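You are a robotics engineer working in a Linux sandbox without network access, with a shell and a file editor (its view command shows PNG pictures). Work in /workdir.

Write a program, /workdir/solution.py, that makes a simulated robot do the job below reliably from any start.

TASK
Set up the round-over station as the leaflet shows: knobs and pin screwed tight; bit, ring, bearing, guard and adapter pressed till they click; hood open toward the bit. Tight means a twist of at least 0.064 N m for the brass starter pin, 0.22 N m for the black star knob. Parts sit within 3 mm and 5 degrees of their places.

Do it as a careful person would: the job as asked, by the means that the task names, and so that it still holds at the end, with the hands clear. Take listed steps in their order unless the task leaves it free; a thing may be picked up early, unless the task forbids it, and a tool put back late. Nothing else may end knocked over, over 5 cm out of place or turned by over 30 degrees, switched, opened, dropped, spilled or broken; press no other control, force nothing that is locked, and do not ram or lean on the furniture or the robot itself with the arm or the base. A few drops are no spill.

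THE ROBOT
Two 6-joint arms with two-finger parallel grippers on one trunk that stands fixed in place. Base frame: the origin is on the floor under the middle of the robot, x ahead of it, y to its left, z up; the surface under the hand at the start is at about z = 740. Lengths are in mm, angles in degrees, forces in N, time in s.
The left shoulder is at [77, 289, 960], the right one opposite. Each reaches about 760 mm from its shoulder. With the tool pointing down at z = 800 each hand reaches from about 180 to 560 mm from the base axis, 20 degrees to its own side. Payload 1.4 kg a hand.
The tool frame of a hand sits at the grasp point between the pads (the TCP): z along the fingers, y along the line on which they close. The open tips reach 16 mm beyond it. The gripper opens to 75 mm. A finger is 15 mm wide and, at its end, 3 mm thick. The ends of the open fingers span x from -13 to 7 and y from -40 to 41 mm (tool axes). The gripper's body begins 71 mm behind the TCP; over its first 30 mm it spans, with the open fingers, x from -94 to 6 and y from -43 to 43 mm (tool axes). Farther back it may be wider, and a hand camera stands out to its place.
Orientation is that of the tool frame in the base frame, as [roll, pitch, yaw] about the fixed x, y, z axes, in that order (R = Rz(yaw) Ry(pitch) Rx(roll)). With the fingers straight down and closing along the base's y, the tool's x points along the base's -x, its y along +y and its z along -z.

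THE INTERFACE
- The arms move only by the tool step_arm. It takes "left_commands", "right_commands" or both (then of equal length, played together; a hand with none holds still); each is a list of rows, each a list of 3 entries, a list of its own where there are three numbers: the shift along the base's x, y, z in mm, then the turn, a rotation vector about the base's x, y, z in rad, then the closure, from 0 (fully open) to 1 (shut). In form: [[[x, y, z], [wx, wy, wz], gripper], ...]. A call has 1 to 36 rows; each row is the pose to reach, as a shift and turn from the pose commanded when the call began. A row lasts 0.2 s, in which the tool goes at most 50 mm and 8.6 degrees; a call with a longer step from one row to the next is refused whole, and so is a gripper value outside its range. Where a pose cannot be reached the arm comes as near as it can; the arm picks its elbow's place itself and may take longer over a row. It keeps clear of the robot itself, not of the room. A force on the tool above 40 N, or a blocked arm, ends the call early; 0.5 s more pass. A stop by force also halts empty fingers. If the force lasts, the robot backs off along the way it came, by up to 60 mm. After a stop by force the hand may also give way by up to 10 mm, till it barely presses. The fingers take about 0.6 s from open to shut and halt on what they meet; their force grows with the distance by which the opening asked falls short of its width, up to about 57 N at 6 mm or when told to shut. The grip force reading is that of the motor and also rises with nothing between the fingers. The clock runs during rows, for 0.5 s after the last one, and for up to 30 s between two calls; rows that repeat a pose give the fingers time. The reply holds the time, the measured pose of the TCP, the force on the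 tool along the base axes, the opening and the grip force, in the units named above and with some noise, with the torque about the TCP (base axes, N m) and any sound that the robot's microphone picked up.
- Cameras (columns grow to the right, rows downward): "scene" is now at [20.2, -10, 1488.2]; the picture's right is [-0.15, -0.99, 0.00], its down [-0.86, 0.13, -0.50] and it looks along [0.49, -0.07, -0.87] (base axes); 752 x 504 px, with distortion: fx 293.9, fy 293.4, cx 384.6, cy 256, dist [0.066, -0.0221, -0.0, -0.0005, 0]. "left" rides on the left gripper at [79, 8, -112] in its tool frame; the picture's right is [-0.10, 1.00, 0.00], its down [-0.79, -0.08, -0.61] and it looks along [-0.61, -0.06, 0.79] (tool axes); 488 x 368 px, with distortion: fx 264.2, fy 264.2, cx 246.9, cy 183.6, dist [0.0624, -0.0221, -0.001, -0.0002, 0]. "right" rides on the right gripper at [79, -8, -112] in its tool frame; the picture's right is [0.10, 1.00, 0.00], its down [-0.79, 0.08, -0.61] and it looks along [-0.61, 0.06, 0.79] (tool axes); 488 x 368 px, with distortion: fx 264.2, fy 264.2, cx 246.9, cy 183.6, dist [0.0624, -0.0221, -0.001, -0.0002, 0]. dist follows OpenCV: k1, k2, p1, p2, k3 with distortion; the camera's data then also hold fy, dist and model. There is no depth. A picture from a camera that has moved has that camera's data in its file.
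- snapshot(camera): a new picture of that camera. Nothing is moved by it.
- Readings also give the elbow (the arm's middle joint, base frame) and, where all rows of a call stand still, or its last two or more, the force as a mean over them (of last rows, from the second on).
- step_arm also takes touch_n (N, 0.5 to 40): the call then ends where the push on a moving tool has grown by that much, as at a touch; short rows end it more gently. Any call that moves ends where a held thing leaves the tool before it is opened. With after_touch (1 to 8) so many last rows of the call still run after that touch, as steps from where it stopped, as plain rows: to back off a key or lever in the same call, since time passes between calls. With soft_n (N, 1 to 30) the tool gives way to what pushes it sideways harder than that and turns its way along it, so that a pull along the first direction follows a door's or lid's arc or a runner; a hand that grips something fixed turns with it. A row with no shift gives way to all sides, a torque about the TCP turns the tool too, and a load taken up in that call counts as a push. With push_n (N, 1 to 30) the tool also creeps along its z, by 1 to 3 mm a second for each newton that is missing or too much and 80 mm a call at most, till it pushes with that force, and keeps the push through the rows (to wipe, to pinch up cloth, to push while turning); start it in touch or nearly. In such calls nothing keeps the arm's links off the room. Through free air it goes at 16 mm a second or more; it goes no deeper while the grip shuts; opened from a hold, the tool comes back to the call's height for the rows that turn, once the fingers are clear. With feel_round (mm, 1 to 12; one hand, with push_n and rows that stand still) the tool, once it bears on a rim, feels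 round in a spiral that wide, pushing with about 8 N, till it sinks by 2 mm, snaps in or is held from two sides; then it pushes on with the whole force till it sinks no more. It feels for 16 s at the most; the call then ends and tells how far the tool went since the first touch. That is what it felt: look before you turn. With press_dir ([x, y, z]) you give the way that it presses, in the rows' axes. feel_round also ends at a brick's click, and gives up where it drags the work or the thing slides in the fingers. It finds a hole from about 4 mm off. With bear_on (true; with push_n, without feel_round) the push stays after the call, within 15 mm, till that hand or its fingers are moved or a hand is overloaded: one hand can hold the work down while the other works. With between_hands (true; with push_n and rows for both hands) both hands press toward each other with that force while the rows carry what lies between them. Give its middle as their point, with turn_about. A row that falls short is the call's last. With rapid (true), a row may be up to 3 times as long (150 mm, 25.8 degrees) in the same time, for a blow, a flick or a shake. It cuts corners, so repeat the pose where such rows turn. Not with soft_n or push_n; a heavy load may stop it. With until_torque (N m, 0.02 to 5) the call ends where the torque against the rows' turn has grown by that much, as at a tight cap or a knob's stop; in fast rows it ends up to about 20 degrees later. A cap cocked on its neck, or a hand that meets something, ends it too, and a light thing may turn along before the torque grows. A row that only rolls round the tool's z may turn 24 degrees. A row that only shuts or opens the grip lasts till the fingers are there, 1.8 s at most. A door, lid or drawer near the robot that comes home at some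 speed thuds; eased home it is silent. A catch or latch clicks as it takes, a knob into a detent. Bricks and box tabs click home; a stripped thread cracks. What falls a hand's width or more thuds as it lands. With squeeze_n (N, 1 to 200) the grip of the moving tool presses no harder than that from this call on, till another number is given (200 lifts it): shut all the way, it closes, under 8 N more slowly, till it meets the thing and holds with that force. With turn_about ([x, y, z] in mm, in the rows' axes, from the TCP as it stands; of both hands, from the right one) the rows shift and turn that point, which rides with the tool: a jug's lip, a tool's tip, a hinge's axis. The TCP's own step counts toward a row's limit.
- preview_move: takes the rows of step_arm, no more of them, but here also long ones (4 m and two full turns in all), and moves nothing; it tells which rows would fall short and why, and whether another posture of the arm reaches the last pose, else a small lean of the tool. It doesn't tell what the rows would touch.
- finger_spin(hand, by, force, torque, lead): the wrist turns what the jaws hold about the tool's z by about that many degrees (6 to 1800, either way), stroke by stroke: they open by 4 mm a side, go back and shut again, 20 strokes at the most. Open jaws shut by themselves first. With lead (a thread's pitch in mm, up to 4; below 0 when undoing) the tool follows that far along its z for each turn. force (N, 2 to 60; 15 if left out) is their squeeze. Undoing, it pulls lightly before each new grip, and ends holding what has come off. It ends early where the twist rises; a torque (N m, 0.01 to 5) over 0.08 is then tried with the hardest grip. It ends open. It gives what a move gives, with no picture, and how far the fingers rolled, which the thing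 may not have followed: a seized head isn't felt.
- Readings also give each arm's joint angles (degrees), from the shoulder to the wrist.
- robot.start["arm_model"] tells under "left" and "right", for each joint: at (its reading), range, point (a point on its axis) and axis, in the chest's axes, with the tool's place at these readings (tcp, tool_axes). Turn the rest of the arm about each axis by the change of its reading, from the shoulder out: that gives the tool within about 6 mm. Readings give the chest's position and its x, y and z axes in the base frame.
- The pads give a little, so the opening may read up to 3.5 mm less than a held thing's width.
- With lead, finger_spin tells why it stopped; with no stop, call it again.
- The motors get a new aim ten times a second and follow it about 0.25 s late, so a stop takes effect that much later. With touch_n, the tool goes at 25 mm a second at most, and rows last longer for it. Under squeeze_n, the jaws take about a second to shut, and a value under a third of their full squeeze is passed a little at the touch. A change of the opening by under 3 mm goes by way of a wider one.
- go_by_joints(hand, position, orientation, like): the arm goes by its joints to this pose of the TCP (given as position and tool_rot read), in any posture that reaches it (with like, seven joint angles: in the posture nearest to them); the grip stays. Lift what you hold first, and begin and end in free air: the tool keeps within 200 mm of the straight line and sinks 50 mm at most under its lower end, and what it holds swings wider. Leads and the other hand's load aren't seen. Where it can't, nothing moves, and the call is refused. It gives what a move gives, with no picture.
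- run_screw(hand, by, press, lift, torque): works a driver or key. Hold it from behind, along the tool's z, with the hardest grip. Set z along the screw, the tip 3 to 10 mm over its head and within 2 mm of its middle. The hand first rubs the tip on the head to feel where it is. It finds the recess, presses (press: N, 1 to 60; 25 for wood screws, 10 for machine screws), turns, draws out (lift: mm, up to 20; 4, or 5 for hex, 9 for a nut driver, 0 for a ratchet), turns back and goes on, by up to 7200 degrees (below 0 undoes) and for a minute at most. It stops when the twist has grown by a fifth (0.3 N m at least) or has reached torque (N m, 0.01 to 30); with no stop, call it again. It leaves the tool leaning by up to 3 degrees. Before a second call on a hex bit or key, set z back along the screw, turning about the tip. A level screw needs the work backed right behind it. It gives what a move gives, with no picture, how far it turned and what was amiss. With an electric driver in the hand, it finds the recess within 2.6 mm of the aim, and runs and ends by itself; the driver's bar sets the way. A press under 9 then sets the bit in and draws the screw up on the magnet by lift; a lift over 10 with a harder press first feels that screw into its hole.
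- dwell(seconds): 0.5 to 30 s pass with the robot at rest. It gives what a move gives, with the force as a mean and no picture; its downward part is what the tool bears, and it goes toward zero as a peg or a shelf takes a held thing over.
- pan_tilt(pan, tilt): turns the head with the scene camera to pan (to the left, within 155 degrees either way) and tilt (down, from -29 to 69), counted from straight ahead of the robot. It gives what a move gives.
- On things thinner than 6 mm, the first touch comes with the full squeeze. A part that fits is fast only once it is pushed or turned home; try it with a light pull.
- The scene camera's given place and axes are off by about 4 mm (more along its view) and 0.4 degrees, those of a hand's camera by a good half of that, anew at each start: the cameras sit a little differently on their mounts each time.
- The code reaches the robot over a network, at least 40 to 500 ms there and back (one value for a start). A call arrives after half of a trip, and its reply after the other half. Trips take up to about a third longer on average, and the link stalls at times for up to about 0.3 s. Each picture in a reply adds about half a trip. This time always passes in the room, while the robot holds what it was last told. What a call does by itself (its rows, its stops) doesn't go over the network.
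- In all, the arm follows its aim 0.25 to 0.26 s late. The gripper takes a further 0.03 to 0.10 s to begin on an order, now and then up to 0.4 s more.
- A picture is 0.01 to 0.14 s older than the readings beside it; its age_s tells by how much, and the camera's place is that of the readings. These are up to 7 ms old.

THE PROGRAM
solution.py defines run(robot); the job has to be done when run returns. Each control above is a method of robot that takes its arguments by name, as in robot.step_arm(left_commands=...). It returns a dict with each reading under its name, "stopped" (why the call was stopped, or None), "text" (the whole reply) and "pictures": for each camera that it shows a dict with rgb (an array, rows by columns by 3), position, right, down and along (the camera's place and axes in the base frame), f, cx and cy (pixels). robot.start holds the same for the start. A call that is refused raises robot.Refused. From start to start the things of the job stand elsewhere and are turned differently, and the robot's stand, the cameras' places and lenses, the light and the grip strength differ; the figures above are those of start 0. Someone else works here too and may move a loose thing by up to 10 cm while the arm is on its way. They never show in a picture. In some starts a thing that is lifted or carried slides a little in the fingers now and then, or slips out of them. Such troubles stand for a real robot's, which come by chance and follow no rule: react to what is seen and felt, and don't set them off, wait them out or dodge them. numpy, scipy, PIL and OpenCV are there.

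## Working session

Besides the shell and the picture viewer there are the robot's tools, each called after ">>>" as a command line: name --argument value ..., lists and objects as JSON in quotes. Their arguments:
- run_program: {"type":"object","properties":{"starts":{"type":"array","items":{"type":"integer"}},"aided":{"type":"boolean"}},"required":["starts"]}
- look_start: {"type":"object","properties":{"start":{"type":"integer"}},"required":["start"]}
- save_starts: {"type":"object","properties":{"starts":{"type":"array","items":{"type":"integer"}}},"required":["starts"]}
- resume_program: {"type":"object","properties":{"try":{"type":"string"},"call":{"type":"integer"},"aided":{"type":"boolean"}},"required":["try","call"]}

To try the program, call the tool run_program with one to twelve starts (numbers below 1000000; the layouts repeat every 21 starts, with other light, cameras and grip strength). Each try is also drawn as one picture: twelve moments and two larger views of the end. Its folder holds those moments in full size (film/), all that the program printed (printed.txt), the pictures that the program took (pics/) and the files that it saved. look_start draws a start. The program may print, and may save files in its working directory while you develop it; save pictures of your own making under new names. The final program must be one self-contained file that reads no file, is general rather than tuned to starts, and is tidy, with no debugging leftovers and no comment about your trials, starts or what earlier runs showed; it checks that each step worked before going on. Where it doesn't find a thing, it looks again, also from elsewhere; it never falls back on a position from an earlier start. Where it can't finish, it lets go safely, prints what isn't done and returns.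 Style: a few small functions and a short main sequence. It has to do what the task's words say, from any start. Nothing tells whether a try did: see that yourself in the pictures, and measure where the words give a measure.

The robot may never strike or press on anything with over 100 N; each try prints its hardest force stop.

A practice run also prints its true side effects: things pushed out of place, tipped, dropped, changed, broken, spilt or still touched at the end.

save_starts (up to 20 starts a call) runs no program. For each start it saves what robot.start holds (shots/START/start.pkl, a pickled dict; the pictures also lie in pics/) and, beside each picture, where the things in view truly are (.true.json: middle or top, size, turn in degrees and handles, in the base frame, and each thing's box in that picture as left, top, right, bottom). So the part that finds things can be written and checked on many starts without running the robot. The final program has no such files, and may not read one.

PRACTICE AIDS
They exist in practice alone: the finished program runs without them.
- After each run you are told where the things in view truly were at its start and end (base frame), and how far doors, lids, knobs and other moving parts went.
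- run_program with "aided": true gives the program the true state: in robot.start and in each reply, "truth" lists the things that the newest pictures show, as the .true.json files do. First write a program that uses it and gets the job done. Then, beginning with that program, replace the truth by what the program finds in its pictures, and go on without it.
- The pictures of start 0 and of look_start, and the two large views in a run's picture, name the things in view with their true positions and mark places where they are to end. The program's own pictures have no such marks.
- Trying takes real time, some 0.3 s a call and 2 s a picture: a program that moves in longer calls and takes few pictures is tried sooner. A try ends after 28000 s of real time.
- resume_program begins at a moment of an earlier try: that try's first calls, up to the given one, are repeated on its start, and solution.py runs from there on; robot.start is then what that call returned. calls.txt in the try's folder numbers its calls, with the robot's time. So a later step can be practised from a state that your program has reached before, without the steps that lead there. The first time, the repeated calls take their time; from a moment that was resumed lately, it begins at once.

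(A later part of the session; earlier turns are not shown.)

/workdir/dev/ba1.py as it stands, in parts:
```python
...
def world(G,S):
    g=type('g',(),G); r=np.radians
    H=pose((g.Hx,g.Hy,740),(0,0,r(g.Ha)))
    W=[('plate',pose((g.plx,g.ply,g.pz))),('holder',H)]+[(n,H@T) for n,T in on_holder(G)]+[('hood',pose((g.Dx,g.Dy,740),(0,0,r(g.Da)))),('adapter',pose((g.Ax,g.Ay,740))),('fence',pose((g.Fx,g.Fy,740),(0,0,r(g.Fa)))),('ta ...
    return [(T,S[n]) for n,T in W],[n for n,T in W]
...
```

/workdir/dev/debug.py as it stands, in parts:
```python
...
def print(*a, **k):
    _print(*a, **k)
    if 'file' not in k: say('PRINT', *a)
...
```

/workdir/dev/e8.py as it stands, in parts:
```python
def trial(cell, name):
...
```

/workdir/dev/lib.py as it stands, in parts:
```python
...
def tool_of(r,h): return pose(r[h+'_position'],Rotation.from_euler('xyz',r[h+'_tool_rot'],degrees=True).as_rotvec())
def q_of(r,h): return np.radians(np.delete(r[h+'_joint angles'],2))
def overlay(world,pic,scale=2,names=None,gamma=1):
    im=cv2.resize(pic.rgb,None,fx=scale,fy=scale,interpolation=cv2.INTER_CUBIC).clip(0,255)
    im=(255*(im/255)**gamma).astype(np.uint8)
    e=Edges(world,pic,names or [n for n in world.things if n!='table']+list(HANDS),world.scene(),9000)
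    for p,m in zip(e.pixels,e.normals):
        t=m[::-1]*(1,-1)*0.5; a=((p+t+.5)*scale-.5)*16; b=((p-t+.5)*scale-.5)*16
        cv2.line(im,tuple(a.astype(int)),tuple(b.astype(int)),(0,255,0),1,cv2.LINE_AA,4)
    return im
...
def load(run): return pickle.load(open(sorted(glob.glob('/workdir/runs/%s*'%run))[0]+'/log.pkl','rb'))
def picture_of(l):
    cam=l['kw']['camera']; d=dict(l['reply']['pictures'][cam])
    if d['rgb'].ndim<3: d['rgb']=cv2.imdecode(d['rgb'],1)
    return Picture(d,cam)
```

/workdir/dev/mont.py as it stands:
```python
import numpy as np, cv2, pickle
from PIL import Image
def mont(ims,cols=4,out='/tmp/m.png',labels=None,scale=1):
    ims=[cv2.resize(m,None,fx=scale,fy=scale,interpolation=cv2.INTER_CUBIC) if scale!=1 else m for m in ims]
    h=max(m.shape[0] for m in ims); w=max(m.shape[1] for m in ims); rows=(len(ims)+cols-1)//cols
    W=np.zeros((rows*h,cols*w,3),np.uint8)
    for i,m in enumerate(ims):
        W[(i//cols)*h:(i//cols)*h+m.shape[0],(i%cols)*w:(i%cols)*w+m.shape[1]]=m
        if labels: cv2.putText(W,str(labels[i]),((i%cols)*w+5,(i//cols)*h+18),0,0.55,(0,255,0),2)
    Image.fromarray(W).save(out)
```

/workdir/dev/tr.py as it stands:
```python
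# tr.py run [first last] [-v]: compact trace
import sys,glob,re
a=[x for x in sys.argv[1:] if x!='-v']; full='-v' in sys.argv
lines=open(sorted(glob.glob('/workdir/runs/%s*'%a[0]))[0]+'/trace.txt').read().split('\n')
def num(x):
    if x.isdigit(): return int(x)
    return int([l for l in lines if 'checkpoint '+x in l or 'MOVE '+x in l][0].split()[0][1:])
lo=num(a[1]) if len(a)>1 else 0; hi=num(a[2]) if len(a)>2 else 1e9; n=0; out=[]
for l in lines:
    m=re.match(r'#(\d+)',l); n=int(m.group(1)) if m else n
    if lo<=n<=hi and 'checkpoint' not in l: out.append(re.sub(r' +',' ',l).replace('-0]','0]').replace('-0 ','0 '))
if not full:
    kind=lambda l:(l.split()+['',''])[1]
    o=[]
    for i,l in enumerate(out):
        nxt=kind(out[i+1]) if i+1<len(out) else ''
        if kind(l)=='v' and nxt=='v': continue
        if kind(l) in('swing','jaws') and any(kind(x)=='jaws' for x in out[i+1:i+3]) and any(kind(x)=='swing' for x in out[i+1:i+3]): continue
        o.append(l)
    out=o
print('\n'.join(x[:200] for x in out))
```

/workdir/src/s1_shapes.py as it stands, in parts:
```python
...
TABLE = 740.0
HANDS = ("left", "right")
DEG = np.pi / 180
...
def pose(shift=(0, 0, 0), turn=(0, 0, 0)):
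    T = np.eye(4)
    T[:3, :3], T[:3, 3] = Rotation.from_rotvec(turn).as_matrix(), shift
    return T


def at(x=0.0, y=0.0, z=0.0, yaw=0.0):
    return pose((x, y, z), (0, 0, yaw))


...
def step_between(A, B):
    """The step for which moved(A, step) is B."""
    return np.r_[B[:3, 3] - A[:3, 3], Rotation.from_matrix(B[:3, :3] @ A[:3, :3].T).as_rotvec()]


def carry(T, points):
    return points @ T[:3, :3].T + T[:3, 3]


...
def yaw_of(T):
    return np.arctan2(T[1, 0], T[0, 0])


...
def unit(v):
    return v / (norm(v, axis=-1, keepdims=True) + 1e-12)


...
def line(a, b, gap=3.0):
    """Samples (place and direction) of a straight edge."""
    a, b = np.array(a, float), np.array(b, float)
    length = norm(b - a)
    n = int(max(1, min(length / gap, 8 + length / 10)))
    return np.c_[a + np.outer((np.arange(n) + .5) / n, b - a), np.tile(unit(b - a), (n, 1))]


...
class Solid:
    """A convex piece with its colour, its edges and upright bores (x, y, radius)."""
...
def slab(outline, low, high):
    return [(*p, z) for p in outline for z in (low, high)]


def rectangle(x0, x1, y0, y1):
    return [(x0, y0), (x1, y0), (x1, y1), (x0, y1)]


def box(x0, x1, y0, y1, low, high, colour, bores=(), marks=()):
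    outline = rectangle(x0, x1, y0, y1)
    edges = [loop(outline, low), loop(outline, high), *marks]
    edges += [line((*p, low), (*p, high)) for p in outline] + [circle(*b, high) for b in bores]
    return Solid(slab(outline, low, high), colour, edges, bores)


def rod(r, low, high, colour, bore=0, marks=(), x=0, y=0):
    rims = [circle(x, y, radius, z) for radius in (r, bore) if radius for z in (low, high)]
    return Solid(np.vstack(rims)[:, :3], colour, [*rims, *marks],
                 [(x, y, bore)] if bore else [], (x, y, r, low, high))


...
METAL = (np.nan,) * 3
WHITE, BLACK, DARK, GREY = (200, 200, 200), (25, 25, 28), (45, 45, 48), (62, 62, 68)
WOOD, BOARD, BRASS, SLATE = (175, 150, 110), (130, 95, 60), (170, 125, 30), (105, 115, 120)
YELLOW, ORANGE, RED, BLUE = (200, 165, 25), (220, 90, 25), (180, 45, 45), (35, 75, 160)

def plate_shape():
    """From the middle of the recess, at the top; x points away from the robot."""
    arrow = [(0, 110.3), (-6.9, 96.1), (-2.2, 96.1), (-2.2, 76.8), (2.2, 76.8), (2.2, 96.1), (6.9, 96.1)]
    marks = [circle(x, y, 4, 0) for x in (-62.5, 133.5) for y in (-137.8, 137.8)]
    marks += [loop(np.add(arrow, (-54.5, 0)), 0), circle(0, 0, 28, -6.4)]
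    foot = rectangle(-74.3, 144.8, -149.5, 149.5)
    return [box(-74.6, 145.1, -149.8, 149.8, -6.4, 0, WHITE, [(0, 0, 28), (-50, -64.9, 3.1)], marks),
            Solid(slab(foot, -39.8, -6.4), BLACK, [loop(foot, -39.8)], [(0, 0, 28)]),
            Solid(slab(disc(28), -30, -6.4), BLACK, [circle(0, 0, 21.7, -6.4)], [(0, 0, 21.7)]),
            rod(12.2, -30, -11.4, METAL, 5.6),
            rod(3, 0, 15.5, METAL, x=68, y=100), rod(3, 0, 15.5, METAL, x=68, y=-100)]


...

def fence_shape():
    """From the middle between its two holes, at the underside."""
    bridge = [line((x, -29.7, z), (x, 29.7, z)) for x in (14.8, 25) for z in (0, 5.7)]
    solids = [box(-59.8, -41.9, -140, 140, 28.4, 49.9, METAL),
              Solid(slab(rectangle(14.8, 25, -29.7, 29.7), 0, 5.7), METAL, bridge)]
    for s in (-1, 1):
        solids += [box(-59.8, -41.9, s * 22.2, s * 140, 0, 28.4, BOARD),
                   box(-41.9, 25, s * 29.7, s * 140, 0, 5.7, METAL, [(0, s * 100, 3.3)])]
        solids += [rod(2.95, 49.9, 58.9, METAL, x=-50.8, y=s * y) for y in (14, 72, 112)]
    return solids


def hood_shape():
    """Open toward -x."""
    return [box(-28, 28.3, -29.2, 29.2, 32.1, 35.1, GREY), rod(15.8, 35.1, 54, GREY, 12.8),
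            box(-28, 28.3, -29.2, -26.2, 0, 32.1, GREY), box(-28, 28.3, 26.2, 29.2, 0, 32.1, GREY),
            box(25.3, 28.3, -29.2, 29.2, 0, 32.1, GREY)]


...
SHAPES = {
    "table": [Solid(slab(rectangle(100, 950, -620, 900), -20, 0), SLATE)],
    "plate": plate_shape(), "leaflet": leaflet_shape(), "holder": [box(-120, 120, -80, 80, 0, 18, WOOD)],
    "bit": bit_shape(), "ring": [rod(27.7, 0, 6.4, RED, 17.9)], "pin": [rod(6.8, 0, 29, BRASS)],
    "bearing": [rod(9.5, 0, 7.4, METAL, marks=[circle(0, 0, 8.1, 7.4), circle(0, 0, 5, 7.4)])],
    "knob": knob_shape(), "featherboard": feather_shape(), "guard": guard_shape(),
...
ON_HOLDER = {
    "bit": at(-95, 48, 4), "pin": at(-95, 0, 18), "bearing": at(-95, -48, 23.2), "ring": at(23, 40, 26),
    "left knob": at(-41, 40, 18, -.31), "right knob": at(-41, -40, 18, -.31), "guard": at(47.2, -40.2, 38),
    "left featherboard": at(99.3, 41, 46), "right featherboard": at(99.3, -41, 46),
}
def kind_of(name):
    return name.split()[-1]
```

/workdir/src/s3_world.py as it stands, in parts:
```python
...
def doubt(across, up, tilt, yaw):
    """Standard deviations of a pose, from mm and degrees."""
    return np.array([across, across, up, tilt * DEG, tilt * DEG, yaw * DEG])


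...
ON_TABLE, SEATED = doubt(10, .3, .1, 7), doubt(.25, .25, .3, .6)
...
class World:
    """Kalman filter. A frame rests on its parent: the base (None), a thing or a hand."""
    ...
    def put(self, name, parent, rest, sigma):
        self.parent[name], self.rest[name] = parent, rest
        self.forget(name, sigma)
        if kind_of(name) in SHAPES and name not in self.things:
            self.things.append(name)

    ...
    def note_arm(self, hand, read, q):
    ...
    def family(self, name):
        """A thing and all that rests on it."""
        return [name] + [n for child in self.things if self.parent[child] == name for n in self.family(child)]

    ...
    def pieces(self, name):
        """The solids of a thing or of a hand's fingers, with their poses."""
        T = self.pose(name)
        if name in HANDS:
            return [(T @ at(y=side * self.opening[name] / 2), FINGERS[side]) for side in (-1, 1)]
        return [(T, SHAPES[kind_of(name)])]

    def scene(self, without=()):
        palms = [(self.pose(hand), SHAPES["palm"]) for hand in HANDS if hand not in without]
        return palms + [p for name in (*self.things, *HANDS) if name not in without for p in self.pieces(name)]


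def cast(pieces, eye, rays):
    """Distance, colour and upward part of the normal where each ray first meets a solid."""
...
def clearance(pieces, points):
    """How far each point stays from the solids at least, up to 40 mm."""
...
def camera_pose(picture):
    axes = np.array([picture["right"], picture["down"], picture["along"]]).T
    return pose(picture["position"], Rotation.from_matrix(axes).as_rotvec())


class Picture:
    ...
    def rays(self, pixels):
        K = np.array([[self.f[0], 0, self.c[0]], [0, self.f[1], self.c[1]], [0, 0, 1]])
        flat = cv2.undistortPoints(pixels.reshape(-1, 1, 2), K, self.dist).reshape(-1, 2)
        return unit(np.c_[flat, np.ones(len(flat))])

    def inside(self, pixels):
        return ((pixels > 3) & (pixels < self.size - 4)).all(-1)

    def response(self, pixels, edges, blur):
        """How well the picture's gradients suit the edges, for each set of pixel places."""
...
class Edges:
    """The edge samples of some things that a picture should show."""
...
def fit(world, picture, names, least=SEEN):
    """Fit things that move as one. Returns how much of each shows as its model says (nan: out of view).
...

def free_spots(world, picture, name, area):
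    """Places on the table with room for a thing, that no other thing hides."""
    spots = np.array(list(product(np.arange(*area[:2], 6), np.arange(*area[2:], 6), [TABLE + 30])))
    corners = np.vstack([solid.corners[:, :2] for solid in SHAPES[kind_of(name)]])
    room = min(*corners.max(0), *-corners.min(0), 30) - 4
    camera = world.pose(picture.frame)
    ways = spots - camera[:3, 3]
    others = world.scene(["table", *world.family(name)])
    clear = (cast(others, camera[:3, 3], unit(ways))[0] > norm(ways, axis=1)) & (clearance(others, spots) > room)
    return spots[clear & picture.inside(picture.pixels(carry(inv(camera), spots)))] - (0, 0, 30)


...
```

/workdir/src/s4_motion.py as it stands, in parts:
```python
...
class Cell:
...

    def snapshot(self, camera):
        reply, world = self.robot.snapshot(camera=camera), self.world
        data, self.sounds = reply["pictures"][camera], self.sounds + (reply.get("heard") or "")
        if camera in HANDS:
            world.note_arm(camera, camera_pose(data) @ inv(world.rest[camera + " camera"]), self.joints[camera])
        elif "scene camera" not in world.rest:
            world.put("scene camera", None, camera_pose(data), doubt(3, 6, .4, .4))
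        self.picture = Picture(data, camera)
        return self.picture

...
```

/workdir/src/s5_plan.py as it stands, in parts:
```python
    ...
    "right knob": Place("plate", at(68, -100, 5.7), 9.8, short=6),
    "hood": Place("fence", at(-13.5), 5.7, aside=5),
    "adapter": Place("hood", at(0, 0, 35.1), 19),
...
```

View /tmp/m.png

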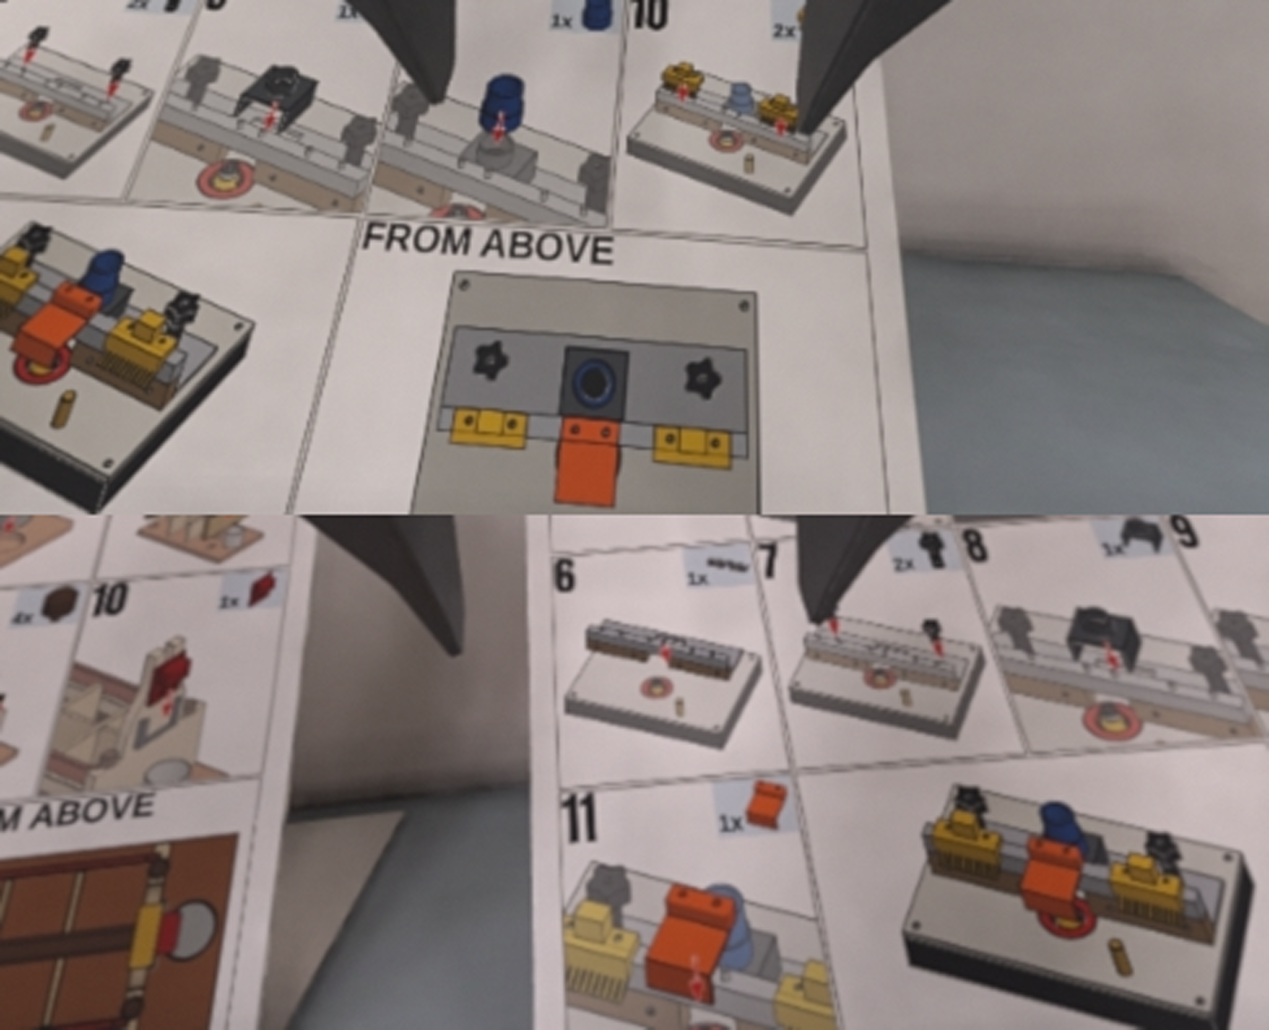

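```bash
cd /workdir/dev; python3 tr.py 013_start2 0 6; python3 tr.py 013_start1 0 6 | head -8; python3 tr.py 013_start19 0 6; cat lag.py; python3 tr.py 013_start2 pin fence -v | head -40
```

```text
#4 search plate True (495.5 -77.6 779.8 y-0.2 t0.0) 
#4 search leaflet True (737.8 -39.2 740.1 y-2.0 t0.0) 
#4 search holder True (500.9 206.4 740.0 y-18.5 t0.0) 
#4 search fence True (510.6 -407.0 740.0 y88.1 t0.0) <508 -427 769 y88 t0>
#4 search adapter True (547.9 -309.6 740.0 y-0.1 t0.0) <546 -312 762 y13 t0>
#4 search hood True (538.1 -304.2 740.0 y40.3 t0.0) <359 -217 767 y20 t0>
#4 MOVE bit left 6.6 (422.6 287.3 788.1 y-58.5 t25.0) > plate (488.7 -74.3 790.1 y-40.2 t25.0)
#6 look plate 0.94 bit 0.82 (426.2 281.6 744.0 y-18.6 t0.0) <421 280 769 y-18 t0>
#4 search plate True (442.6 -125.5 779.8 y0.1 t0.0) 
#4 search leaflet True (689.6 -261.9 740.0 y4.3 t0.0) 
#4 search holder True (418.8 169.2 740.0 y-3.6 t0.0) 
#4 search fence True (463.3 -426.8 740.0 y84.5 t0.0) <460 -452 769 y84 t0>
#4 search adapter True (548.3 -334.2 740.0 y-0.0 t0.0) <547 -343 762 y-28 t0>
#4 search hood True (295.1 -226.0 740.0 y35.1 t0.0) <294 -234 767 y-6 t0>
#4 MOVE bit left 6.7 (322.1 227.3 788.1 y-43.5 t25.0) > plate (436.7 -117.8 790.1 y-52.0 t25.0)
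#6 look plate 1.00 bit 0.74 (324.6 222.2 744.0 y-3.4 t0.1) <326 217 769 y-4 t0>
#4 search plate True (437.8 -37.7 779.8 y-0.2 t0.0) 
#4 search leaflet True (613.9 -71.5 740.1 y-0.9 t0.0) 
#4 search holder True (427.9 205.2 739.9 y-2.6 t0.0) 
#4 search fence True (494.6 -348.8 740.0 y82.5 t0.0) <497 -361 769 y83 t0>
#4 search adapter True (468.1 -256.2 740.0 y-0.1 t0.0) <473 -251 762 y-17 t0>
#4 search hood True (309.5 -199.9 740.0 y38.6 t0.0) <314 -195 767 y36 t0>
#4 MOVE bit left 5.9 (332.1 260.3 788.2 y-42.6 t15.0) > plate (433.5 -32.4 790.2 y-40.3 t15.0)
#6 look plate 1.00 bit 0.81 (336.4 257.9 744.0 y-2.6 t0.1) <336 262 769 y-2 t0>
from lib import *
L=pickle.load(open('/workdir/runs/%s/log.pkl'%sys.argv[1],'rb')); h=sys.argv[2]
aim=None; prev=None; R=[]
for l in L:
    r=l['reply']
    if l['call']!='step_arm' or h+'_commands' not in l['kw']: continue
    T=tool_of(r,h); q=q_of(r,h)
    if aim is None: aim=T; prev=(T,q); continue
    row=l['kw'][h+'_commands'][-1]; new=moved(aim,np.r_[row[0],row[1]]); J=joint_jacobian(*chain(h,q))
    dc=np.linalg.solve(J,step_between(aim,new)); aim=new
    lag=np.linalg.solve(J,step_between(T,aim)); dq=np.linalg.solve(J,step_between(prev[0],T)); prev=(T,q)
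    R.append((l['n'],dc/DEG,dq/DEG,lag/DEG,r[h+'_mean force'][2] if h+'_mean force' in r else 0))
    if r['stopped']: aim=T
np.set_printoptions(precision=2,formatter={'float':lambda v:'%5.2f'%v})
for n,dc,dq,lag,f in R:
    if eval(sys.argv[3]): print(n,'cmd',dc[:5],'dq',dq[:5],'lag',lag[:6],'%.0f'%f)
#89 look plate 0.85 bearing 0.91 (493.9 -77.9 787.0 y-36.3 t0.2) <490 -80 791 y-38 t0>
#89 MOVE pin right 6.2 (405.4 230.4 786.5 y53.6 t40.0) > plate (436.8 -146.1 808.3 y23.9 t40.0)
#91 look plate nan pin 0.89 (409.8 236.4 758.0 y-18.4 t0.0) <405 235 769 y-18 t0>
#92 v [0.5 -1.1 20.9|-0.0 0.2 0.3] [0 -1 1]
#93 look plate nan pin 0.80 (411.3 236.2 758.0 y-18.6 t0.1) <405 235 769 y-18 t0>
#94 v [-0.7 -0.4 3.9|-0.0 0.0 0.1] [-1 -1 1]
#95 v [0.2 -0.2 0.2|-0.0 0.0 0.1] [-1 -2 1]
#96 jaws 12.5 [-3 -4 1]
#98 look plate nan pin 0.54 (412.2 237.9 793.2 y-18.6 t0.2) <407 237 801 y-18 t0>
#98 insert
#101 look plate 0.94 pin 0.78 (438.0 -145.9 818.3 y-48.7 t0.8) <434 -148 829 y-50 t0>
#102 v [0.6 -0.6 21.4|-0.1 0.1 -0.2] [0 0 0]
#103 look plate 0.88 pin 0.90 (443.6 -143.3 802.0 y-48.3 t0.2) <440 -145 813 y-50 t0>
#104 v [0.7 -0.3 13.7|-0.1 -0.2 -0.1] [0 0 1]
#105 v [0.5 -0.0 10.8|0.0 -0.1 0.0] [0 0 0]
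#106 v [0.3 -0.3 6.5|-0.0 -0.1 -0.1] [0 1 0]
#107 v [0.2 -0.7 5.8|-0.0 -0.1 0.0] [-2 -1 5]
#108 v [-0.4 0.3 4.7|-0.0 -0.1 0.1] [-9 -4 18]
#108 screw
#109 swing (436.2 -141.3 813.0 y-37.9 t39.6) [-3 -1 6] <-0.17 0.29 0.03>
#112 jaws 12.4 [1 -1 2]
#113 swing (435.1 -140.3 812.2 y-37.9 t39.2) [-4 -1 4] <-0.20 0.12 0.03>
#116 jaws 12.9 [-2 0 0]
#117 swing (434.9 -140.3 811.5 y-38.0 t39.5) [-3 -1 4] <-0.25 0.13 0.06>
#120 jaws 12.4 [-2 0 1]
#121 swing (434.6 -139.9 810.8 y-38.0 t39.1) [-4 0 5] <-0.11 0.19 0.02>
#124 jaws 12.7 [-2 0 0]
#125 swing (434.0 -139.4 810.3 y-37.5 t39.2) [-3 0 4] <-0.30 0.40 0.03>
#128 jaws 12.7 [-1 0 1]
#129 swing (434.9 -140.2 810.6 y-37.7 t38.9) [-4 -1 5] <-0.40 0.31 0.02>
#132 jaws 12.5 [-2 0 1]
#133 swing (434.7 -139.9 810.0 y-38.0 t39.3) [-4 0 6] <-0.17 0.12 0.01>
#136 jaws 12.7 [-1 0 0]
#137 swing (434.8 -139.9 809.1 y-37.6 t39.2) [-3 -1 4] <-0.26 0.34 0.03>
#140 jaws 12.6 [-2 0 0]
#141 swing (434.7 -140.1 809.5 y-37.5 t39.2) [-4 0 6] <-0.26 0.27 0.01>
#144 jaws 13.0 [-2 1 1]
#145 swing (435.2 -140.4 808.4 y-38.1 t39.2) [-3 0 4] <-0.37 0.25 0.01>
#148 jaws 12.4 [2 0 2]
#149 swing (434.5 -139.2 807.6 y-38.1 t39.0) [-2 0 2] <-0.21 0.31 0.04>
```

```bash
cd /workdir/dev; cat > col.py <<'E'
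from lib import *
names={WHITE:'white',BLACK:'black',DARK:'dark',GREY:'grey',WOOD:'wood',BOARD:'board',BRASS:'brass',SLATE:'slate',YELLOW:'yel',ORANGE:'ora',RED:'red',BLUE:'blue'}
for run in sys.argv[1:]:
    L=load(run); S=[l for l in L if 'world' in l]
    for l in [S[0]]+S[1::14][:4]:
        w=World(); vars(w).update(l['world']); pic=picture_of(l); cam=w.pose(pic.frame)
        st=1 if 'scene' in pic.frame else 3
        px=np.stack(np.meshgrid(np.arange(0,pic.size[0],st),np.arange(0,pic.size[1],st)),-1).reshape(-1,2).astype(float)
        d,c,up=cast(w.scene(),cam[:3,3],pic.rays(px)@cam[:3,:3].T); rgb=pic.rgb[px[:,1].astype(int),px[:,0].astype(int)]
        ref=np.median(rgb[(c==SLATE).all(1)],0); o='%s %s ref%s'%(run,pic.frame[:5],ref.astype(int))
        for k,n in names.items():
            m=(c==k).all(1)
            if m.sum()>15 and n not in('slate','board','wood','black'): o+=' %s%s'%(n,(np.median(rgb[m],0)/ref*SLATE).astype(int))
        print(o.replace('  ',' ').replace('[ ','['))
E
python3 col.py 013_start1 013_start19 013_start2
```

```text
013_start1 scene ref[88 91 86] white[175 184 191] dark[51 53 55] grey[63 72 79] brass[116 92 43] yel[152 125 33] ora[181 88 27] red[151 51 46] blue[29 55 103]
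013_start1 left ref[144 163 167] white[160 163 166] dark[67 70 74] grey[62 69 74] brass[106 82 30] yel[150 125 33] ora[150 80 37] red[150 56 48]
013_start1 right ref[165 173 170] dark[46 46 46] brass[108 77 31] yel[132 104 31] ora[147 71 26]
013_start19 scene ref[87 93 94] white[178 186 190] dark[44 48 49] grey[54 61 68] brass[114 89 33] yel[158 128 33] ora[185 87 28] red[160 50 43] blue[30 58 111]
013_start19 left ref[117 128 134] white[173 176 177] dark[61 63 67] grey[48 53 59] brass[109 79 26] yel[155 124 29] ora[153 71 32] red[151 49 42]
013_start19 left ref[112 124 131] white[152 154 152] dark[52 51 50] brass[121 89 30] yel[116 87 30] ora[147 65 21] red[144 73 71]
013_start19 right ref[105 108 106] white[104 103 100] dark[83 84 87] blue[33 61 117]
013_start19 left ref[111 122 126] white[136 136 138] dark[61 63 67] yel[152 116 27] ora[189 93 38] red[129 45 42]
013_start2 scene ref[138 130 127] white[168 179 183] dark[49 51 53] grey[73 86 104] brass[123 97 44] yel[155 133 38] ora[171 87 33] red[153 54 47] blue[78 100 144]
013_start2 left ref[152 152 158] white[156 160 160] dark[58 62 66] brass[112 83 32] yel[143 118 30] ora[145 66 32] red[131 52 47]
013_start2 right ref[159 163 167] dark[49 48 45] brass[93 66 20] yel[122 98 40] ora[130 62 28]
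013_start2 right ref[129 134 138] white[157 158 160] dark[65 64 65] brass[129 104 46] yel[138 114 42] red[138 44 41]
013_start2 right ref[148 149 153] white[137 143 144] dark[43 46 47] brass[116 95 37] yel[118 99 52] red[140 98 104]
```

```bash
cd /workdir/dev; python3 lag.py 013_start19 right '453<n<473' ; python3 lag.py 013_start1 right '85<n<112'; python3 - <<'E'
from lib import *
L=load('013_start19'); print(L[466]['reply']['text'])
E
```

```text
454 cmd [ 1.05 -22.70 33.81  8.74 -15.62] dq [ 0.97 -22.73 33.20 10.39 -15.92] lag [-0.11 -0.85  0.54 -0.90  0.69  0.99] -0
456 cmd [-0.02  3.79  3.25 -7.62  0.65] dq [-0.04  3.40  3.24 -7.53  0.18] lag [-0.07 -0.45  0.59 -1.04  1.18  2.37] 1
457 cmd [ 0.09  0.15  0.34 -0.53  0.60] dq [ 0.27 -0.10  0.51 -0.74  0.45] lag [-0.23 -0.18  0.41 -0.79  1.35  2.12] 0
459 cmd [-0.05  3.17  1.40 -4.43  0.32] dq [-0.37  3.33  1.29 -4.33  0.11] lag [ 0.08 -0.30  0.50 -0.90  1.57  2.26] 1
460 cmd [ 0.27  0.86  0.51 -1.39  0.31] dq [ 0.26  0.85  0.22 -1.09  0.07] lag [ 0.09 -0.29  0.79 -1.19  1.80  2.42] 1
461 cmd [ 0.12  0.15  0.28 -0.43  0.27] dq [ 0.23  0.23  0.58 -0.81  0.47] lag [-0.01 -0.35  0.48 -0.82  1.61  2.45] 4
462 cmd [ 0.00 -0.00 -0.00  0.00 -0.00] dq [ 0.07 -0.00 -0.08 -0.04  0.08] lag [-0.08 -0.34  0.55 -0.77  1.54  2.09] 6
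463 cmd [ 0.00 -5.89 -4.59 10.48  0.00] dq [ 0.12 -5.44 -4.59  9.98  0.23] lag [-0.19 -0.85  0.54 -0.20  1.31  1.98] -1
465 cmd [ 5.04 97.84 -190.86 96.91  8.43] dq [ 5.11 97.15 -190.01 97.07  8.75] lag [-0.09  0.43 -0.79  0.50  1.13  2.21] 0
467 cmd [-0.08  1.06  2.12 -3.19  0.95] dq [-0.15  1.08  1.77 -2.84  0.48] lag [-0.02  0.41 -0.48  0.20  1.60  2.28] -0
469 cmd [ 0.21 -0.91  3.55 -2.66  0.75] dq [ 0.14 -0.49  3.65 -2.76  0.81] lag [ 0.05  0.00 -0.59  0.31  1.52  2.42] -0
470 cmd [ 0.05 -0.11  0.91 -1.03 -0.02] dq [ 0.02 -0.23  0.60 -0.49 -0.00] lag [ 0.07  0.12 -0.27 -0.22  1.50  2.39] 3
471 cmd [ 0.04  0.05  0.61 -0.81 -0.03] dq [ 0.01 -0.16  0.44 -0.37  0.06] lag [ 0.10  0.33 -0.10 -0.67  1.41  2.40] 6
472 cmd [ 0.03  0.16  0.39 -0.66 -0.06] dq [ 0.12 -0.18  0.56 -0.49  0.20] lag [ 0.02  0.68 -0.28 -0.83  1.16  2.42] 8
86 cmd [ 0.00  0.25  0.31 -0.50 -0.01] dq [ 0.01  0.41  0.04 -0.45  0.00] lag [-0.15  0.47  0.18 -0.58  0.38  0.52] 3
87 cmd [-0.00  0.19  0.43 -0.55 -0.00] dq [-0.00  0.07  0.73 -1.00  0.00] lag [-0.15  0.59 -0.12 -0.14  0.38  0.47] 1
88 cmd [ 0.00  0.34  0.17 -0.32  0.00] dq [-0.07  0.32 -0.04 -0.19 -0.10] lag [-0.08  0.61  0.07 -0.26  0.48  0.39] 4
89 cmd [ 0.00 -0.00 -0.00  0.00 -0.00] dq [ 0.00  0.06  0.32  0.02  0.09] lag [-0.08  0.56 -0.26 -0.28  0.38  0.39] 1
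90 cmd [-0.00 -3.16 -4.33  7.49 -0.00] dq [-0.04 -2.76 -4.06  6.62 -0.00] lag [-0.04  0.11 -0.44  0.55  0.39  0.43] -1
92 cmd [27.74 58.47 -108.92 40.88  1.43] dq [27.79 58.26 -109.72 42.38  1.20] lag [-0.13  0.30  0.35 -0.90  0.40  0.95] 1
94 cmd [-0.05  1.60  3.61 -5.55  0.18] dq [-0.13  1.78  3.80 -5.69  0.03] lag [-0.04  0.23 -0.03 -0.67  0.56  1.07] 0
96 cmd [-0.03  0.96  1.54 -2.71  0.23] dq [-0.02  1.10  1.27 -2.46  0.29] lag [-0.06  0.11  0.19 -0.89  0.49  0.97] 0
97 cmd [ 0.05  0.27  0.48 -0.89  0.11] dq [ 0.05  0.10  0.69 -1.18  0.05] lag [-0.05  0.29 -0.02 -0.60  0.56  0.96] -0
98 cmd [-0.00 -0.00 -0.00 -0.00 -0.00] dq [ 0.02  0.10 -0.18  0.08  0.11] lag [-0.07  0.19  0.15 -0.68  0.45  0.94] 0
99 cmd [ 0.00 -1.70 -5.92  7.62 -0.00] dq [ 0.00 -1.18 -5.89  6.98  0.08] lag [-0.08 -0.39  0.24 -0.10  0.37  1.03] -1
101 cmd [-61.71 -10.84  8.71  2.99 -5.20] dq [-61.62 -11.48  8.40  4.24 -4.59] lag [-0.05  0.23  0.28 -1.21 -0.06  0.86] -0
103 cmd [ 0.18  2.86  2.16 -5.54 -0.27] dq [ 0.22  2.67  2.19 -5.69 -0.12] lag [-0.08  0.47  0.21 -1.07 -0.20  1.04] 0
104 cmd [ 0.02  0.21  0.06 -0.10  0.00] dq [-0.02  0.14  0.08 -0.22 -0.01] lag [-0.04  0.54  0.19 -0.95 -0.19  1.17] 0
106 cmd [ 0.07  1.02  0.50 -1.28 -0.08] dq [ 0.09  1.07  0.78 -1.56 -0.04] lag [-0.06  0.51 -0.10 -0.66 -0.23  0.96] 0
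107 cmd [ 0.05  0.51  0.11 -0.52 -0.03] dq [ 0.01  0.59 -0.06 -0.23 -0.00] lag [-0.02  0.42  0.06 -0.95 -0.26  0.77] 0
108 cmd [ 0.05  0.39  0.30 -0.78 -0.03] dq [ 0.13  0.46  0.06 -0.97 -0.44] lag [-0.10  0.37  0.30 -0.77  0.16  0.61] 1
109 cmd [-0.06  0.23  0.46 -0.43  0.38] dq [-0.09 -0.06  0.29 -0.41  0.12] lag [-0.06  0.66  0.48 -0.79  0.42  0.37] 12
110 cmd [ 2.26  7.55 -12.29 24.37 10.06] dq [ 1.91  7.43 -12.14 23.72  9.37] lag [ 0.00  0.94  0.00  0.34  0.41  1.78] 11
111 cmd [ 0.00 -0.00 -0.00  0.00 -0.00] dq [ 0.06  0.31  0.13  0.19  0.04] lag [-0.07  0.64 -0.13  0.16  0.35  1.06] 2
time: 1443.4
left_position: [250.8, 436.6, 1000.7]
left_tool_rot: [-179.0, -1.2, -175.7]
left_wrist_force: [0.6, 0.6, -1.2]
left_mean force: [0.22, 0.02, 0.52]
left_wrist_torque: [-0.04, 0.01, -0.02]
left_opening: 42.6
left_finger_force: 0.0
left_joint angles: [-31.1, 1.7, 0.0, 98.4, 81.4, 89.6, -26.7]
left_elbow: [82.5, 312.9, 1223.9]
right_position: [497.0, -25.3, 854.3]
right_tool_rot: [178.7, 16.4, 178.8]
right_wrist_force: [0.2, -0.1, 0.3]
right_mean force: [-0.07, 0.32, -0.12]
right_wrist_torque: [0.0, 0.03, 0.0]
right_opening: 30.6
right_finger_force: 55.3
right_joint angles: [32.1, 56.2, 0.0, 49.6, 59.7, 97.8, 32.1]
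right_elbow: [262.1, -172.2, 1109.2]
right joints allow a turn about the tool's z of: [80.0, -150.0]
chest position: [-0.1, 0.1, 959.9]
chest axes: [[1.0, 0.0, 0.0], [0.0, 1.0, 0.0], [0.0, 0.0, 1.0]]
head pan, tilt: [0.0, 60.0]
```

```bash
cd /workdir; cp -r src /workdir/dev/src_v1; python3 - <<'E'
import re
p='src/s1_shapes.py'; s=open(p).read()
a=s.index('WHITE, BLACK, DARK, GREY'); b=s.index('def plate_shape')
s=s[:a]+'''WHITE, BLACK, DARK, GREY = (175, 182, 185), (25, 26, 29), (48, 50, 53), (58, 65, 72)
WOOD, BOARD, BRASS, SLATE = (165, 145, 110), (115, 88, 58), (120, 92, 34), (105, 115, 120)
YELLOW, ORANGE, RED, BLUE = (158, 128, 32), (175, 82, 30), (152, 51, 46), (31, 58, 112)


'''+s[b:]
a=s.index('def fence_shape'); b=s.index('def hood_shape')
s=s[:a]+'''def fence_shape():
    """From the middle between its two holes, at the underside."""
    bridge = [line((x, -29.7, z), (x, 29.7, z)) for x in (16.6, 26.4) for z in (0, 5.7)]
    solids = [box(-58.4, -40.5, -140, 140, 28.4, 49.9, METAL),
              Solid(slab(rectangle(16.6, 26.4, -29.7, 29.7), 0, 5.7), METAL, bridge)]
    for s in (-1, 1):
        solids += [box(-58.4, -40.5, s * 22.2, s * 140, 0, 28.4, BOARD),
                   box(-40.5, 26.4, s * 29.7, s * 140, 0, 5.7, METAL, [(0, s * 100, 3.3)])]
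        solids += [rod(2.95, 49.9, 58.9, METAL, x=-49.4, y=s * y) for y in (14, 72, 112)]
    return solids


'''+s[b:]
open(p,'w').write(s)
p='src/s5_plan.py'; s=open(p).read()
s=s.replace('-50.8','-49.4').replace('at(-13.5)','at(-11.9)')
open(p,'w').write(s)

p='src/s3_world.py'; s=open(p).read()
s=s[:s.index('def free_spots')]+'''# ---------------------------------------------------------------- searching a picture

def shade(rgb):
    """Hue and brightness, in units of their usual spread."""
    total = rgb.sum(-1, keepdims=True) + 30
    return np.concatenate([(rgb + 10) / total / .045, np.log(total) / .3], -1).astype(np.float32)


def rendered(world, picture, pieces, low, high, n):
    """A grid of pixels with the points, in the camera's frame, and the colours that the model shows there."""
    pixels = np.array(list(product(*np.linspace(low, high, n).T)))
    pixels = pixels[picture.inside(pixels)]
    camera, rays = world.pose(picture.frame), picture.rays(pixels)
    depth, colour, _ = cast(pieces, camera[:3, 3], rays @ camera[:3, :3].T)
    known = np.isfinite(colour[:, 0])
    return pixels[known], rays[known] * depth[known, None], colour[known]


def balanced(world, picture):
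    """The picture's shades, with its light and colour cast taken out."""
    pixels, _, colours = rendered(world, picture, world.scene(), (4, 4), picture.size - 5, 40)
    u, v = pixels.astype(int).T
    return shade(cv2.blur(picture.rgb, (2, 2)) / np.median(picture.rgb[v, u] / colours, axis=0))


def likeness(shades, pixels, colours):
    """How far each set of pixels has these colours, from 0 to 1."""
    u, v = np.moveaxis(np.clip(pixels + .5, 0, np.array(shades.shape[1::-1]) - 1).astype(np.int32), -1, 0)
    return np.exp(-.5 * np.square(shades[v, u] - shade(colours)).sum(-1)).mean(-1)


def worth_at(world, picture, shades, name, others, shifts, blur):
    """How well a thing's edges and colours suit the picture, for each shift in the camera's frame."""
    own = [piece for member in world.family(name) for piece in world.pieces(member)]
    edges = Edges(world, picture, world.family(name), own + others, 90 if blur > 1 else 900)
    if len(edges.points) < 20:
        return np.zeros(len(shifts))
    _, points, colours = rendered(world, picture, own, edges.pixels.min(0), edges.pixels.max(0), 9 if blur > 1 else 25)
    worth = []
    for part in np.array_split(shifts[:, None].astype(np.float32), 1 + len(shifts) // 500):
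        alike = likeness(shades, picture.pixels(points + part), colours) if len(points) > 5 else .5
        worth.append(picture.response(picture.pixels(edges.points + part), edges, blur) * alike)
    return np.concatenate(worth) / (len(edges.points) + 10)


def free_spots(world, picture, name, area):
    """Places on the table with room for a thing, that no other thing hides."""
    spots = np.array(list(product(np.arange(*area[:2], 6), np.arange(*area[2:], 6), [TABLE + 30])))
    corners = np.vstack([solid.corners[:, :2] for solid in SHAPES[kind_of(name)]])
    room = min(*corners.max(0), *-corners.min(0), 30) - 8
    camera = world.pose(picture.frame)
    ways = spots - camera[:3, 3]
    others = world.scene(["table", *world.family(name)])
    clear = (cast(others, camera[:3, 3], unit(ways))[0] > norm(ways, axis=1)) & (clearance(others, spots) > room)
    return spots[clear & picture.inside(picture.pixels(carry(inv(camera), spots)))] - (0, 0, 30)


def candidates(world, picture, shades, name, area, stances):
    """The likeliest poses of a thing that rests in one of these stances."""
    camera, spots, found, kept = world.pose(picture.frame), free_spots(world, picture, name, area), [], []
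    if not len(spots):
        return []
    middle = spots[norm(spots - spots.mean(0), axis=1).argmin()]
    blur = np.clip(round(6 * picture.f[0] / norm(middle - camera[:3, 3])), 2, 6)
    for stance in stances:
        world.put(name, None, at(*middle) @ stance, ON_TABLE)
        worth = worth_at(world, picture, shades, name, world.pieces("table"), (spots - middle) @ camera[:3, :3], blur)
        found += [(worth[i], at(*spots[i]) @ stance) for i in np.argsort(-worth)[:20]]
    for _, T in sorted(found, key=lambda pair: -pair[0]):
        if len(kept) < 8 and all(norm(step_between(T, other) * [1, 1, 1, 60, 60, 60]) > 20 for other in kept):
            kept.append(T)
    return kept


def search(world, picture, name, area, stances):
    """Look for a thing all over an area. Returns the poses that it may have, the likeliest first."""
    before, trials = world.pose(name), []
    world.put(name, None, at(z=-1000), ON_TABLE)
    shades, others = balanced(world, picture), world.scene(world.family(name))
    for T in candidates(world, picture, shades, name, area, stances):
        world.put(name, None, T, ON_TABLE)
        x, P = world.x.copy(), world.P.copy()
        fit(world, picture, world.family(name), 0)
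        trials.append((worth_at(world, picture, shades, name, others, np.zeros((1, 3)), 1)[0], world.pose(name)))
        world.x, world.P = x, P
    trials.sort(key=lambda trial: -trial[0])
    world.trials = trials
    found = [T for worth, T in trials if worth > .02]
    world.put(name, None, found[0] if found else before, ON_TABLE)
    if found:
        fit(world, picture, world.family(name), 0)
    return found


'''
open(p,'w').write(s)
E
cat > dev/t1.py <<'E'
from lib import *
R=lambda a,b,c,z=0: [at(z=z,yaw=y) for y in np.arange(a,b+.1,c)*DEG]
for s in sys.argv[1:]:
    L=load(s); w=World()
    if s.startswith('007'):
        S=[l for l in L if 'pic' in l]; last=S[0]['last']; data=S[0]['pic']; pic=Picture(data,'scene')
    else:
        i=[k for k,l in enumerate(L) if l['call']=='snapshot'][0]; last=L[i-1]['reply']; data=L[i]['reply']['pictures']['scene']; pic=picture_of(L[i])
    for h in HANDS: w.note_arm(h,tool_of(last,h),q_of(last,h)); w.opening[h]=75
    w.put('scene camera',None,camera_pose(data),doubt(3,6,.4,.4))
    tr=json.load(open(glob.glob('/workdir/shots/%d/pics/*scene*.true.json'%(int(s.split('start')[1])%21))[0]))['things']
    print(s,[(t['name'][-5:],t['centre'][:2],t['yaw']+90) for t in tr if t['name'].split()[-1] in('hood','adapter')])
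    for name,area,yaws in (('plate',(330,600,-250,150),R(-20,20,5,39.8)),('leaflet',(560,850,-400,200),R(-21,21,3)),('holder',(300,650,0,460),R(-45,45,5)),('fence',(280,700,-580,-150),R(50,130,4)),('adapter',(220,720,-520,100),[at()]),('hood',(200,680,-520,100),R(-45,30,15))):
        t=time.time(); w.put(name,None,at(),ON_TABLE)
        if name=='holder':
            for n,T in ON_HOLDER.items(): w.put(n,'holder',T,SEATED)
        ok=search(w,pic,name,area,yaws); far=[a for a,T in w.trials if norm(T[:2,3]-w.pose(name)[:2,3])>25]
        print('  ',name,'(%d %d y%d)'%(*w.pose(name)[:2,3],yaw_of(w.pose(name))/DEG),'%.3f/%.3f'%(w.trials[0][0],max(far,default=0)),end='')
    print(flush=True)
E
cd dev; (python3 t1.py 013_start2 013_start1 013_start19 007_start0 007_start12 > /tmp/a.txt 2>&1 &  python3 t1.py 007_start2 007_start3 007_start5 007_start7 007_start15 > /tmp/b.txt 2>&1; wait); cat /tmp/a.txt /tmp/b.txt
```

```text
013_start2 [(' hood', [359.0, -217.0], 20.0), ('apter', [546.0, -312.0], 13.0)]
   plate (495 -74 y0) 0.618/0.052   leaflet (737 -34 y-1) 0.556/0.266   holder (500 209 y-18) 0.214/0.021   fence (511 -404 y88) 0.047/0.007   adapter (548 -306 y0) 0.234/0.000   hood (353 -205 y23) 0.235/0.000
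013_start1 [(' hood', [294.0, -234.0], -6.0), ('apter', [547.0, -343.0], -28.0)]
   plate (443 -125 y0) 0.564/0.105   leaflet (690 -261 y4) 0.474/0.207   holder (420 169 y-3) 0.197/0.000   fence (464 -428 y84) 0.059/0.009   adapter (549 -334 y0) 0.210/0.000   hood (296 -226 y30) 0.187/0.000
013_start19 [(' hood', [314.0, -195.0], 36.0), ('apter', [473.0, -251.0], -17.0)]
   plate (437 -36 y0) 0.619/0.000   leaflet (612 -70 y0) 0.437/0.231   holder (426 205 y-2) 0.230/0.019   fence (494 -348 y82) 0.042/0.000   adapter (467 -255 y0) 0.194/0.000   hood (308 -198 y38) 0.196/0.082
007_start0 [(' hood', [360.0, -235.0], 12.0), ('apter', [605.0, -148.0], -21.0)]
   plate (444 -20 y0) 0.616/0.000   leaflet (687 7 y0) 0.491/0.193   holder (437 262 y7) 0.213/0.000   fence (550 -345 y94) 0.045/0.006   adapter (605 -140 y0) 0.137/0.000   hood (359 -227 y13) 0.190/0.000
007_start12 [(' hood', [459.0, -186.0], 2.0), ('apter', [531.0, -182.0], 5.0)]
   plate (486 18 y0) 0.623/0.000   leaflet (716 -91 y-9) 0.525/0.222   holder (515 302 y-3) 0.209/0.000   fence (482 -288 y84) 0.026/0.004   adapter (523 -183 y0) 0.157/0.000   hood (437 -161 y-1) 0.253/0.127
007_start2 [(' hood', [359.0, -217.0], 20.0), ('apter', [546.0, -312.0], 13.0)]
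   plate (494 -74 y0) 0.619/0.088   leaflet (735 -36 y-1) 0.568/0.264   holder (499 208 y-18) 0.223/0.022   fence (509 -407 y88) 0.047/0.007   adapter (546 -307 y0) 0.228/0.000   hood (357 -212 y27) 0.243/0.000
007_start3 [(' hood', [363.0, -249.0], 25.0), ('apter', [626.0, -182.0], 27.0)]
   plate (439 -21 y0) 0.651/0.040   leaflet (704 -37 y5) 0.519/0.225   holder (509 262 y-20) 0.225/0.023   fence (540 -341 y92) 0.031/0.003   adapter (623 -171 y0) 0.187/0.000   hood (360 -239 y25) 0.261/0.000
007_start5 [(' hood', [343.0, -217.0], -24.0), ('apter', [586.0, -214.0], -30.0)]
   plate (440 -27 y0) 0.603/0.000   leaflet (687 -95 y1) 0.486/0.188   holder (441 232 y8) 0.205/0.031   fence (0 0 y0) 0.020/0.020   adapter (582 -205 y0) 0.185/0.000   hood (340 -210 y63) 0.219/0.132
007_start7 [(' hood', [284.0, -233.0], 8.0), ('apter', [581.0, -327.0], 34.0)]
   plate (438 -138 y0) 0.617/0.000   leaflet (689 -269 y6) 0.483/0.437   holder (479 166 y1) 0.239/0.023   fence (440 -442 y91) 0.027/0.000   adapter (574 -331 y0) 0.249/0.000   hood (278 -236 y9) 0.238/0.000
007_start15 [(' hood', [312.0, -231.0], -3.0), ('apter', [562.0, -346.0], 32.0)]
   plate (436 -131 y0) 0.629/0.000   leaflet (673 -106 y-2) 0.531/0.255   holder (500 135 y4) 0.267/0.035   fence (520 -466 y91) 0.038/0.006   adapter (556 -347 y0) 0.312/0.000   hood (305 -231 y-1) 0.210/0.000
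```

```bash
cd /workdir; python3 - <<'E'
p='src/s3_world.py'; s=open(p).read()
s=s.replace('''    known = np.isfinite(colour[:, 0])
    return pixels[known], rays[known] * depth[known, None], colour[known]''','''    hit = np.isfinite(depth)
    return pixels[hit], rays[hit] * depth[hit, None], colour[hit]''')
s=s.replace("np.median(picture.rgb[v, u] / colours, axis=0)","np.nanmedian(picture.rgb[v, u] / colours, axis=0)")
s=s.replace('''    """How far each set of pixels has these colours, from 0 to 1."""''','''    """How far each set of pixels has these colours, from 0 to 1; metal may have any."""''')
s=s.replace("return np.exp(-.5 * np.square(shades[v, u] - shade(colours)).sum(-1)).mean(-1)","return np.nan_to_num(np.exp(-.5 * np.square(shades[v, u] - shade(colours)).sum(-1)), nan=.5).mean(-1)")
s=s.replace("if len(points) > 5 else .5","if len(points) else 0")
open(p,'w').write(s)
p='dev/t1.py'; s=open(p).read()
s+="    ims.append(overlay(w,pic,3)[390:900,900:1650])\nmont(ims,2)\n"; s=s.replace("for s in sys.argv","ims=[]\nfor s in sys.argv")
open(p,'w').write(s)
E
cd dev; python3 t1.py 007_start12 007_start5 007_start7 013_start1
```

```text
007_start12 [(' hood', [459.0, -186.0], 2.0), ('apter', [531.0, -182.0], 5.0)]
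   plate (486 18 y0) 0.620/0.000   leaflet (716 -91 y-9) 0.525/0.222   holder (515 302 y-3) 0.209/0.000   fence (483 -288 y84) 0.164/0.055   adapter (523 -183 y0) 0.156/0.000   hood (437 -161 y-1) 0.251/0.121
007_start5 [(' hood', [343.0, -217.0], -24.0), ('apter', [586.0, -214.0], -30.0)]
   plate (440 -27 y0) 0.600/0.000   leaflet (687 -95 y1) 0.486/0.188   holder (441 232 y8) 0.205/0.031   fence (393 -340 y88) 0.109/0.056   adapter (582 -206 y0) 0.194/0.000   hood (339 -211 y63) 0.223/0.129
007_start7 [(' hood', [284.0, -233.0], 8.0), ('apter', [581.0, -327.0], 34.0)]
   plate (438 -138 y0) 0.613/0.000   leaflet (689 -269 y6) 0.483/0.437   holder (479 166 y1) 0.239/0.023   fence (440 -442 y91) 0.163/0.038   adapter (574 -331 y0) 0.249/0.000   hood (278 -236 y9) 0.238/0.000
013_start1 [(' hood', [294.0, -234.0], -6.0), ('apter', [547.0, -343.0], -28.0)]
   plate (443 -125 y0) 0.561/0.105   leaflet (690 -261 y4) 0.474/0.207   holder (420 169 y-3) 0.197/0.000   fence (464 -427 y84) 0.146/0.048   adapter (550 -333 y0) 0.210/0.000   hood (296 -225 y30) 0.188/0.000
```

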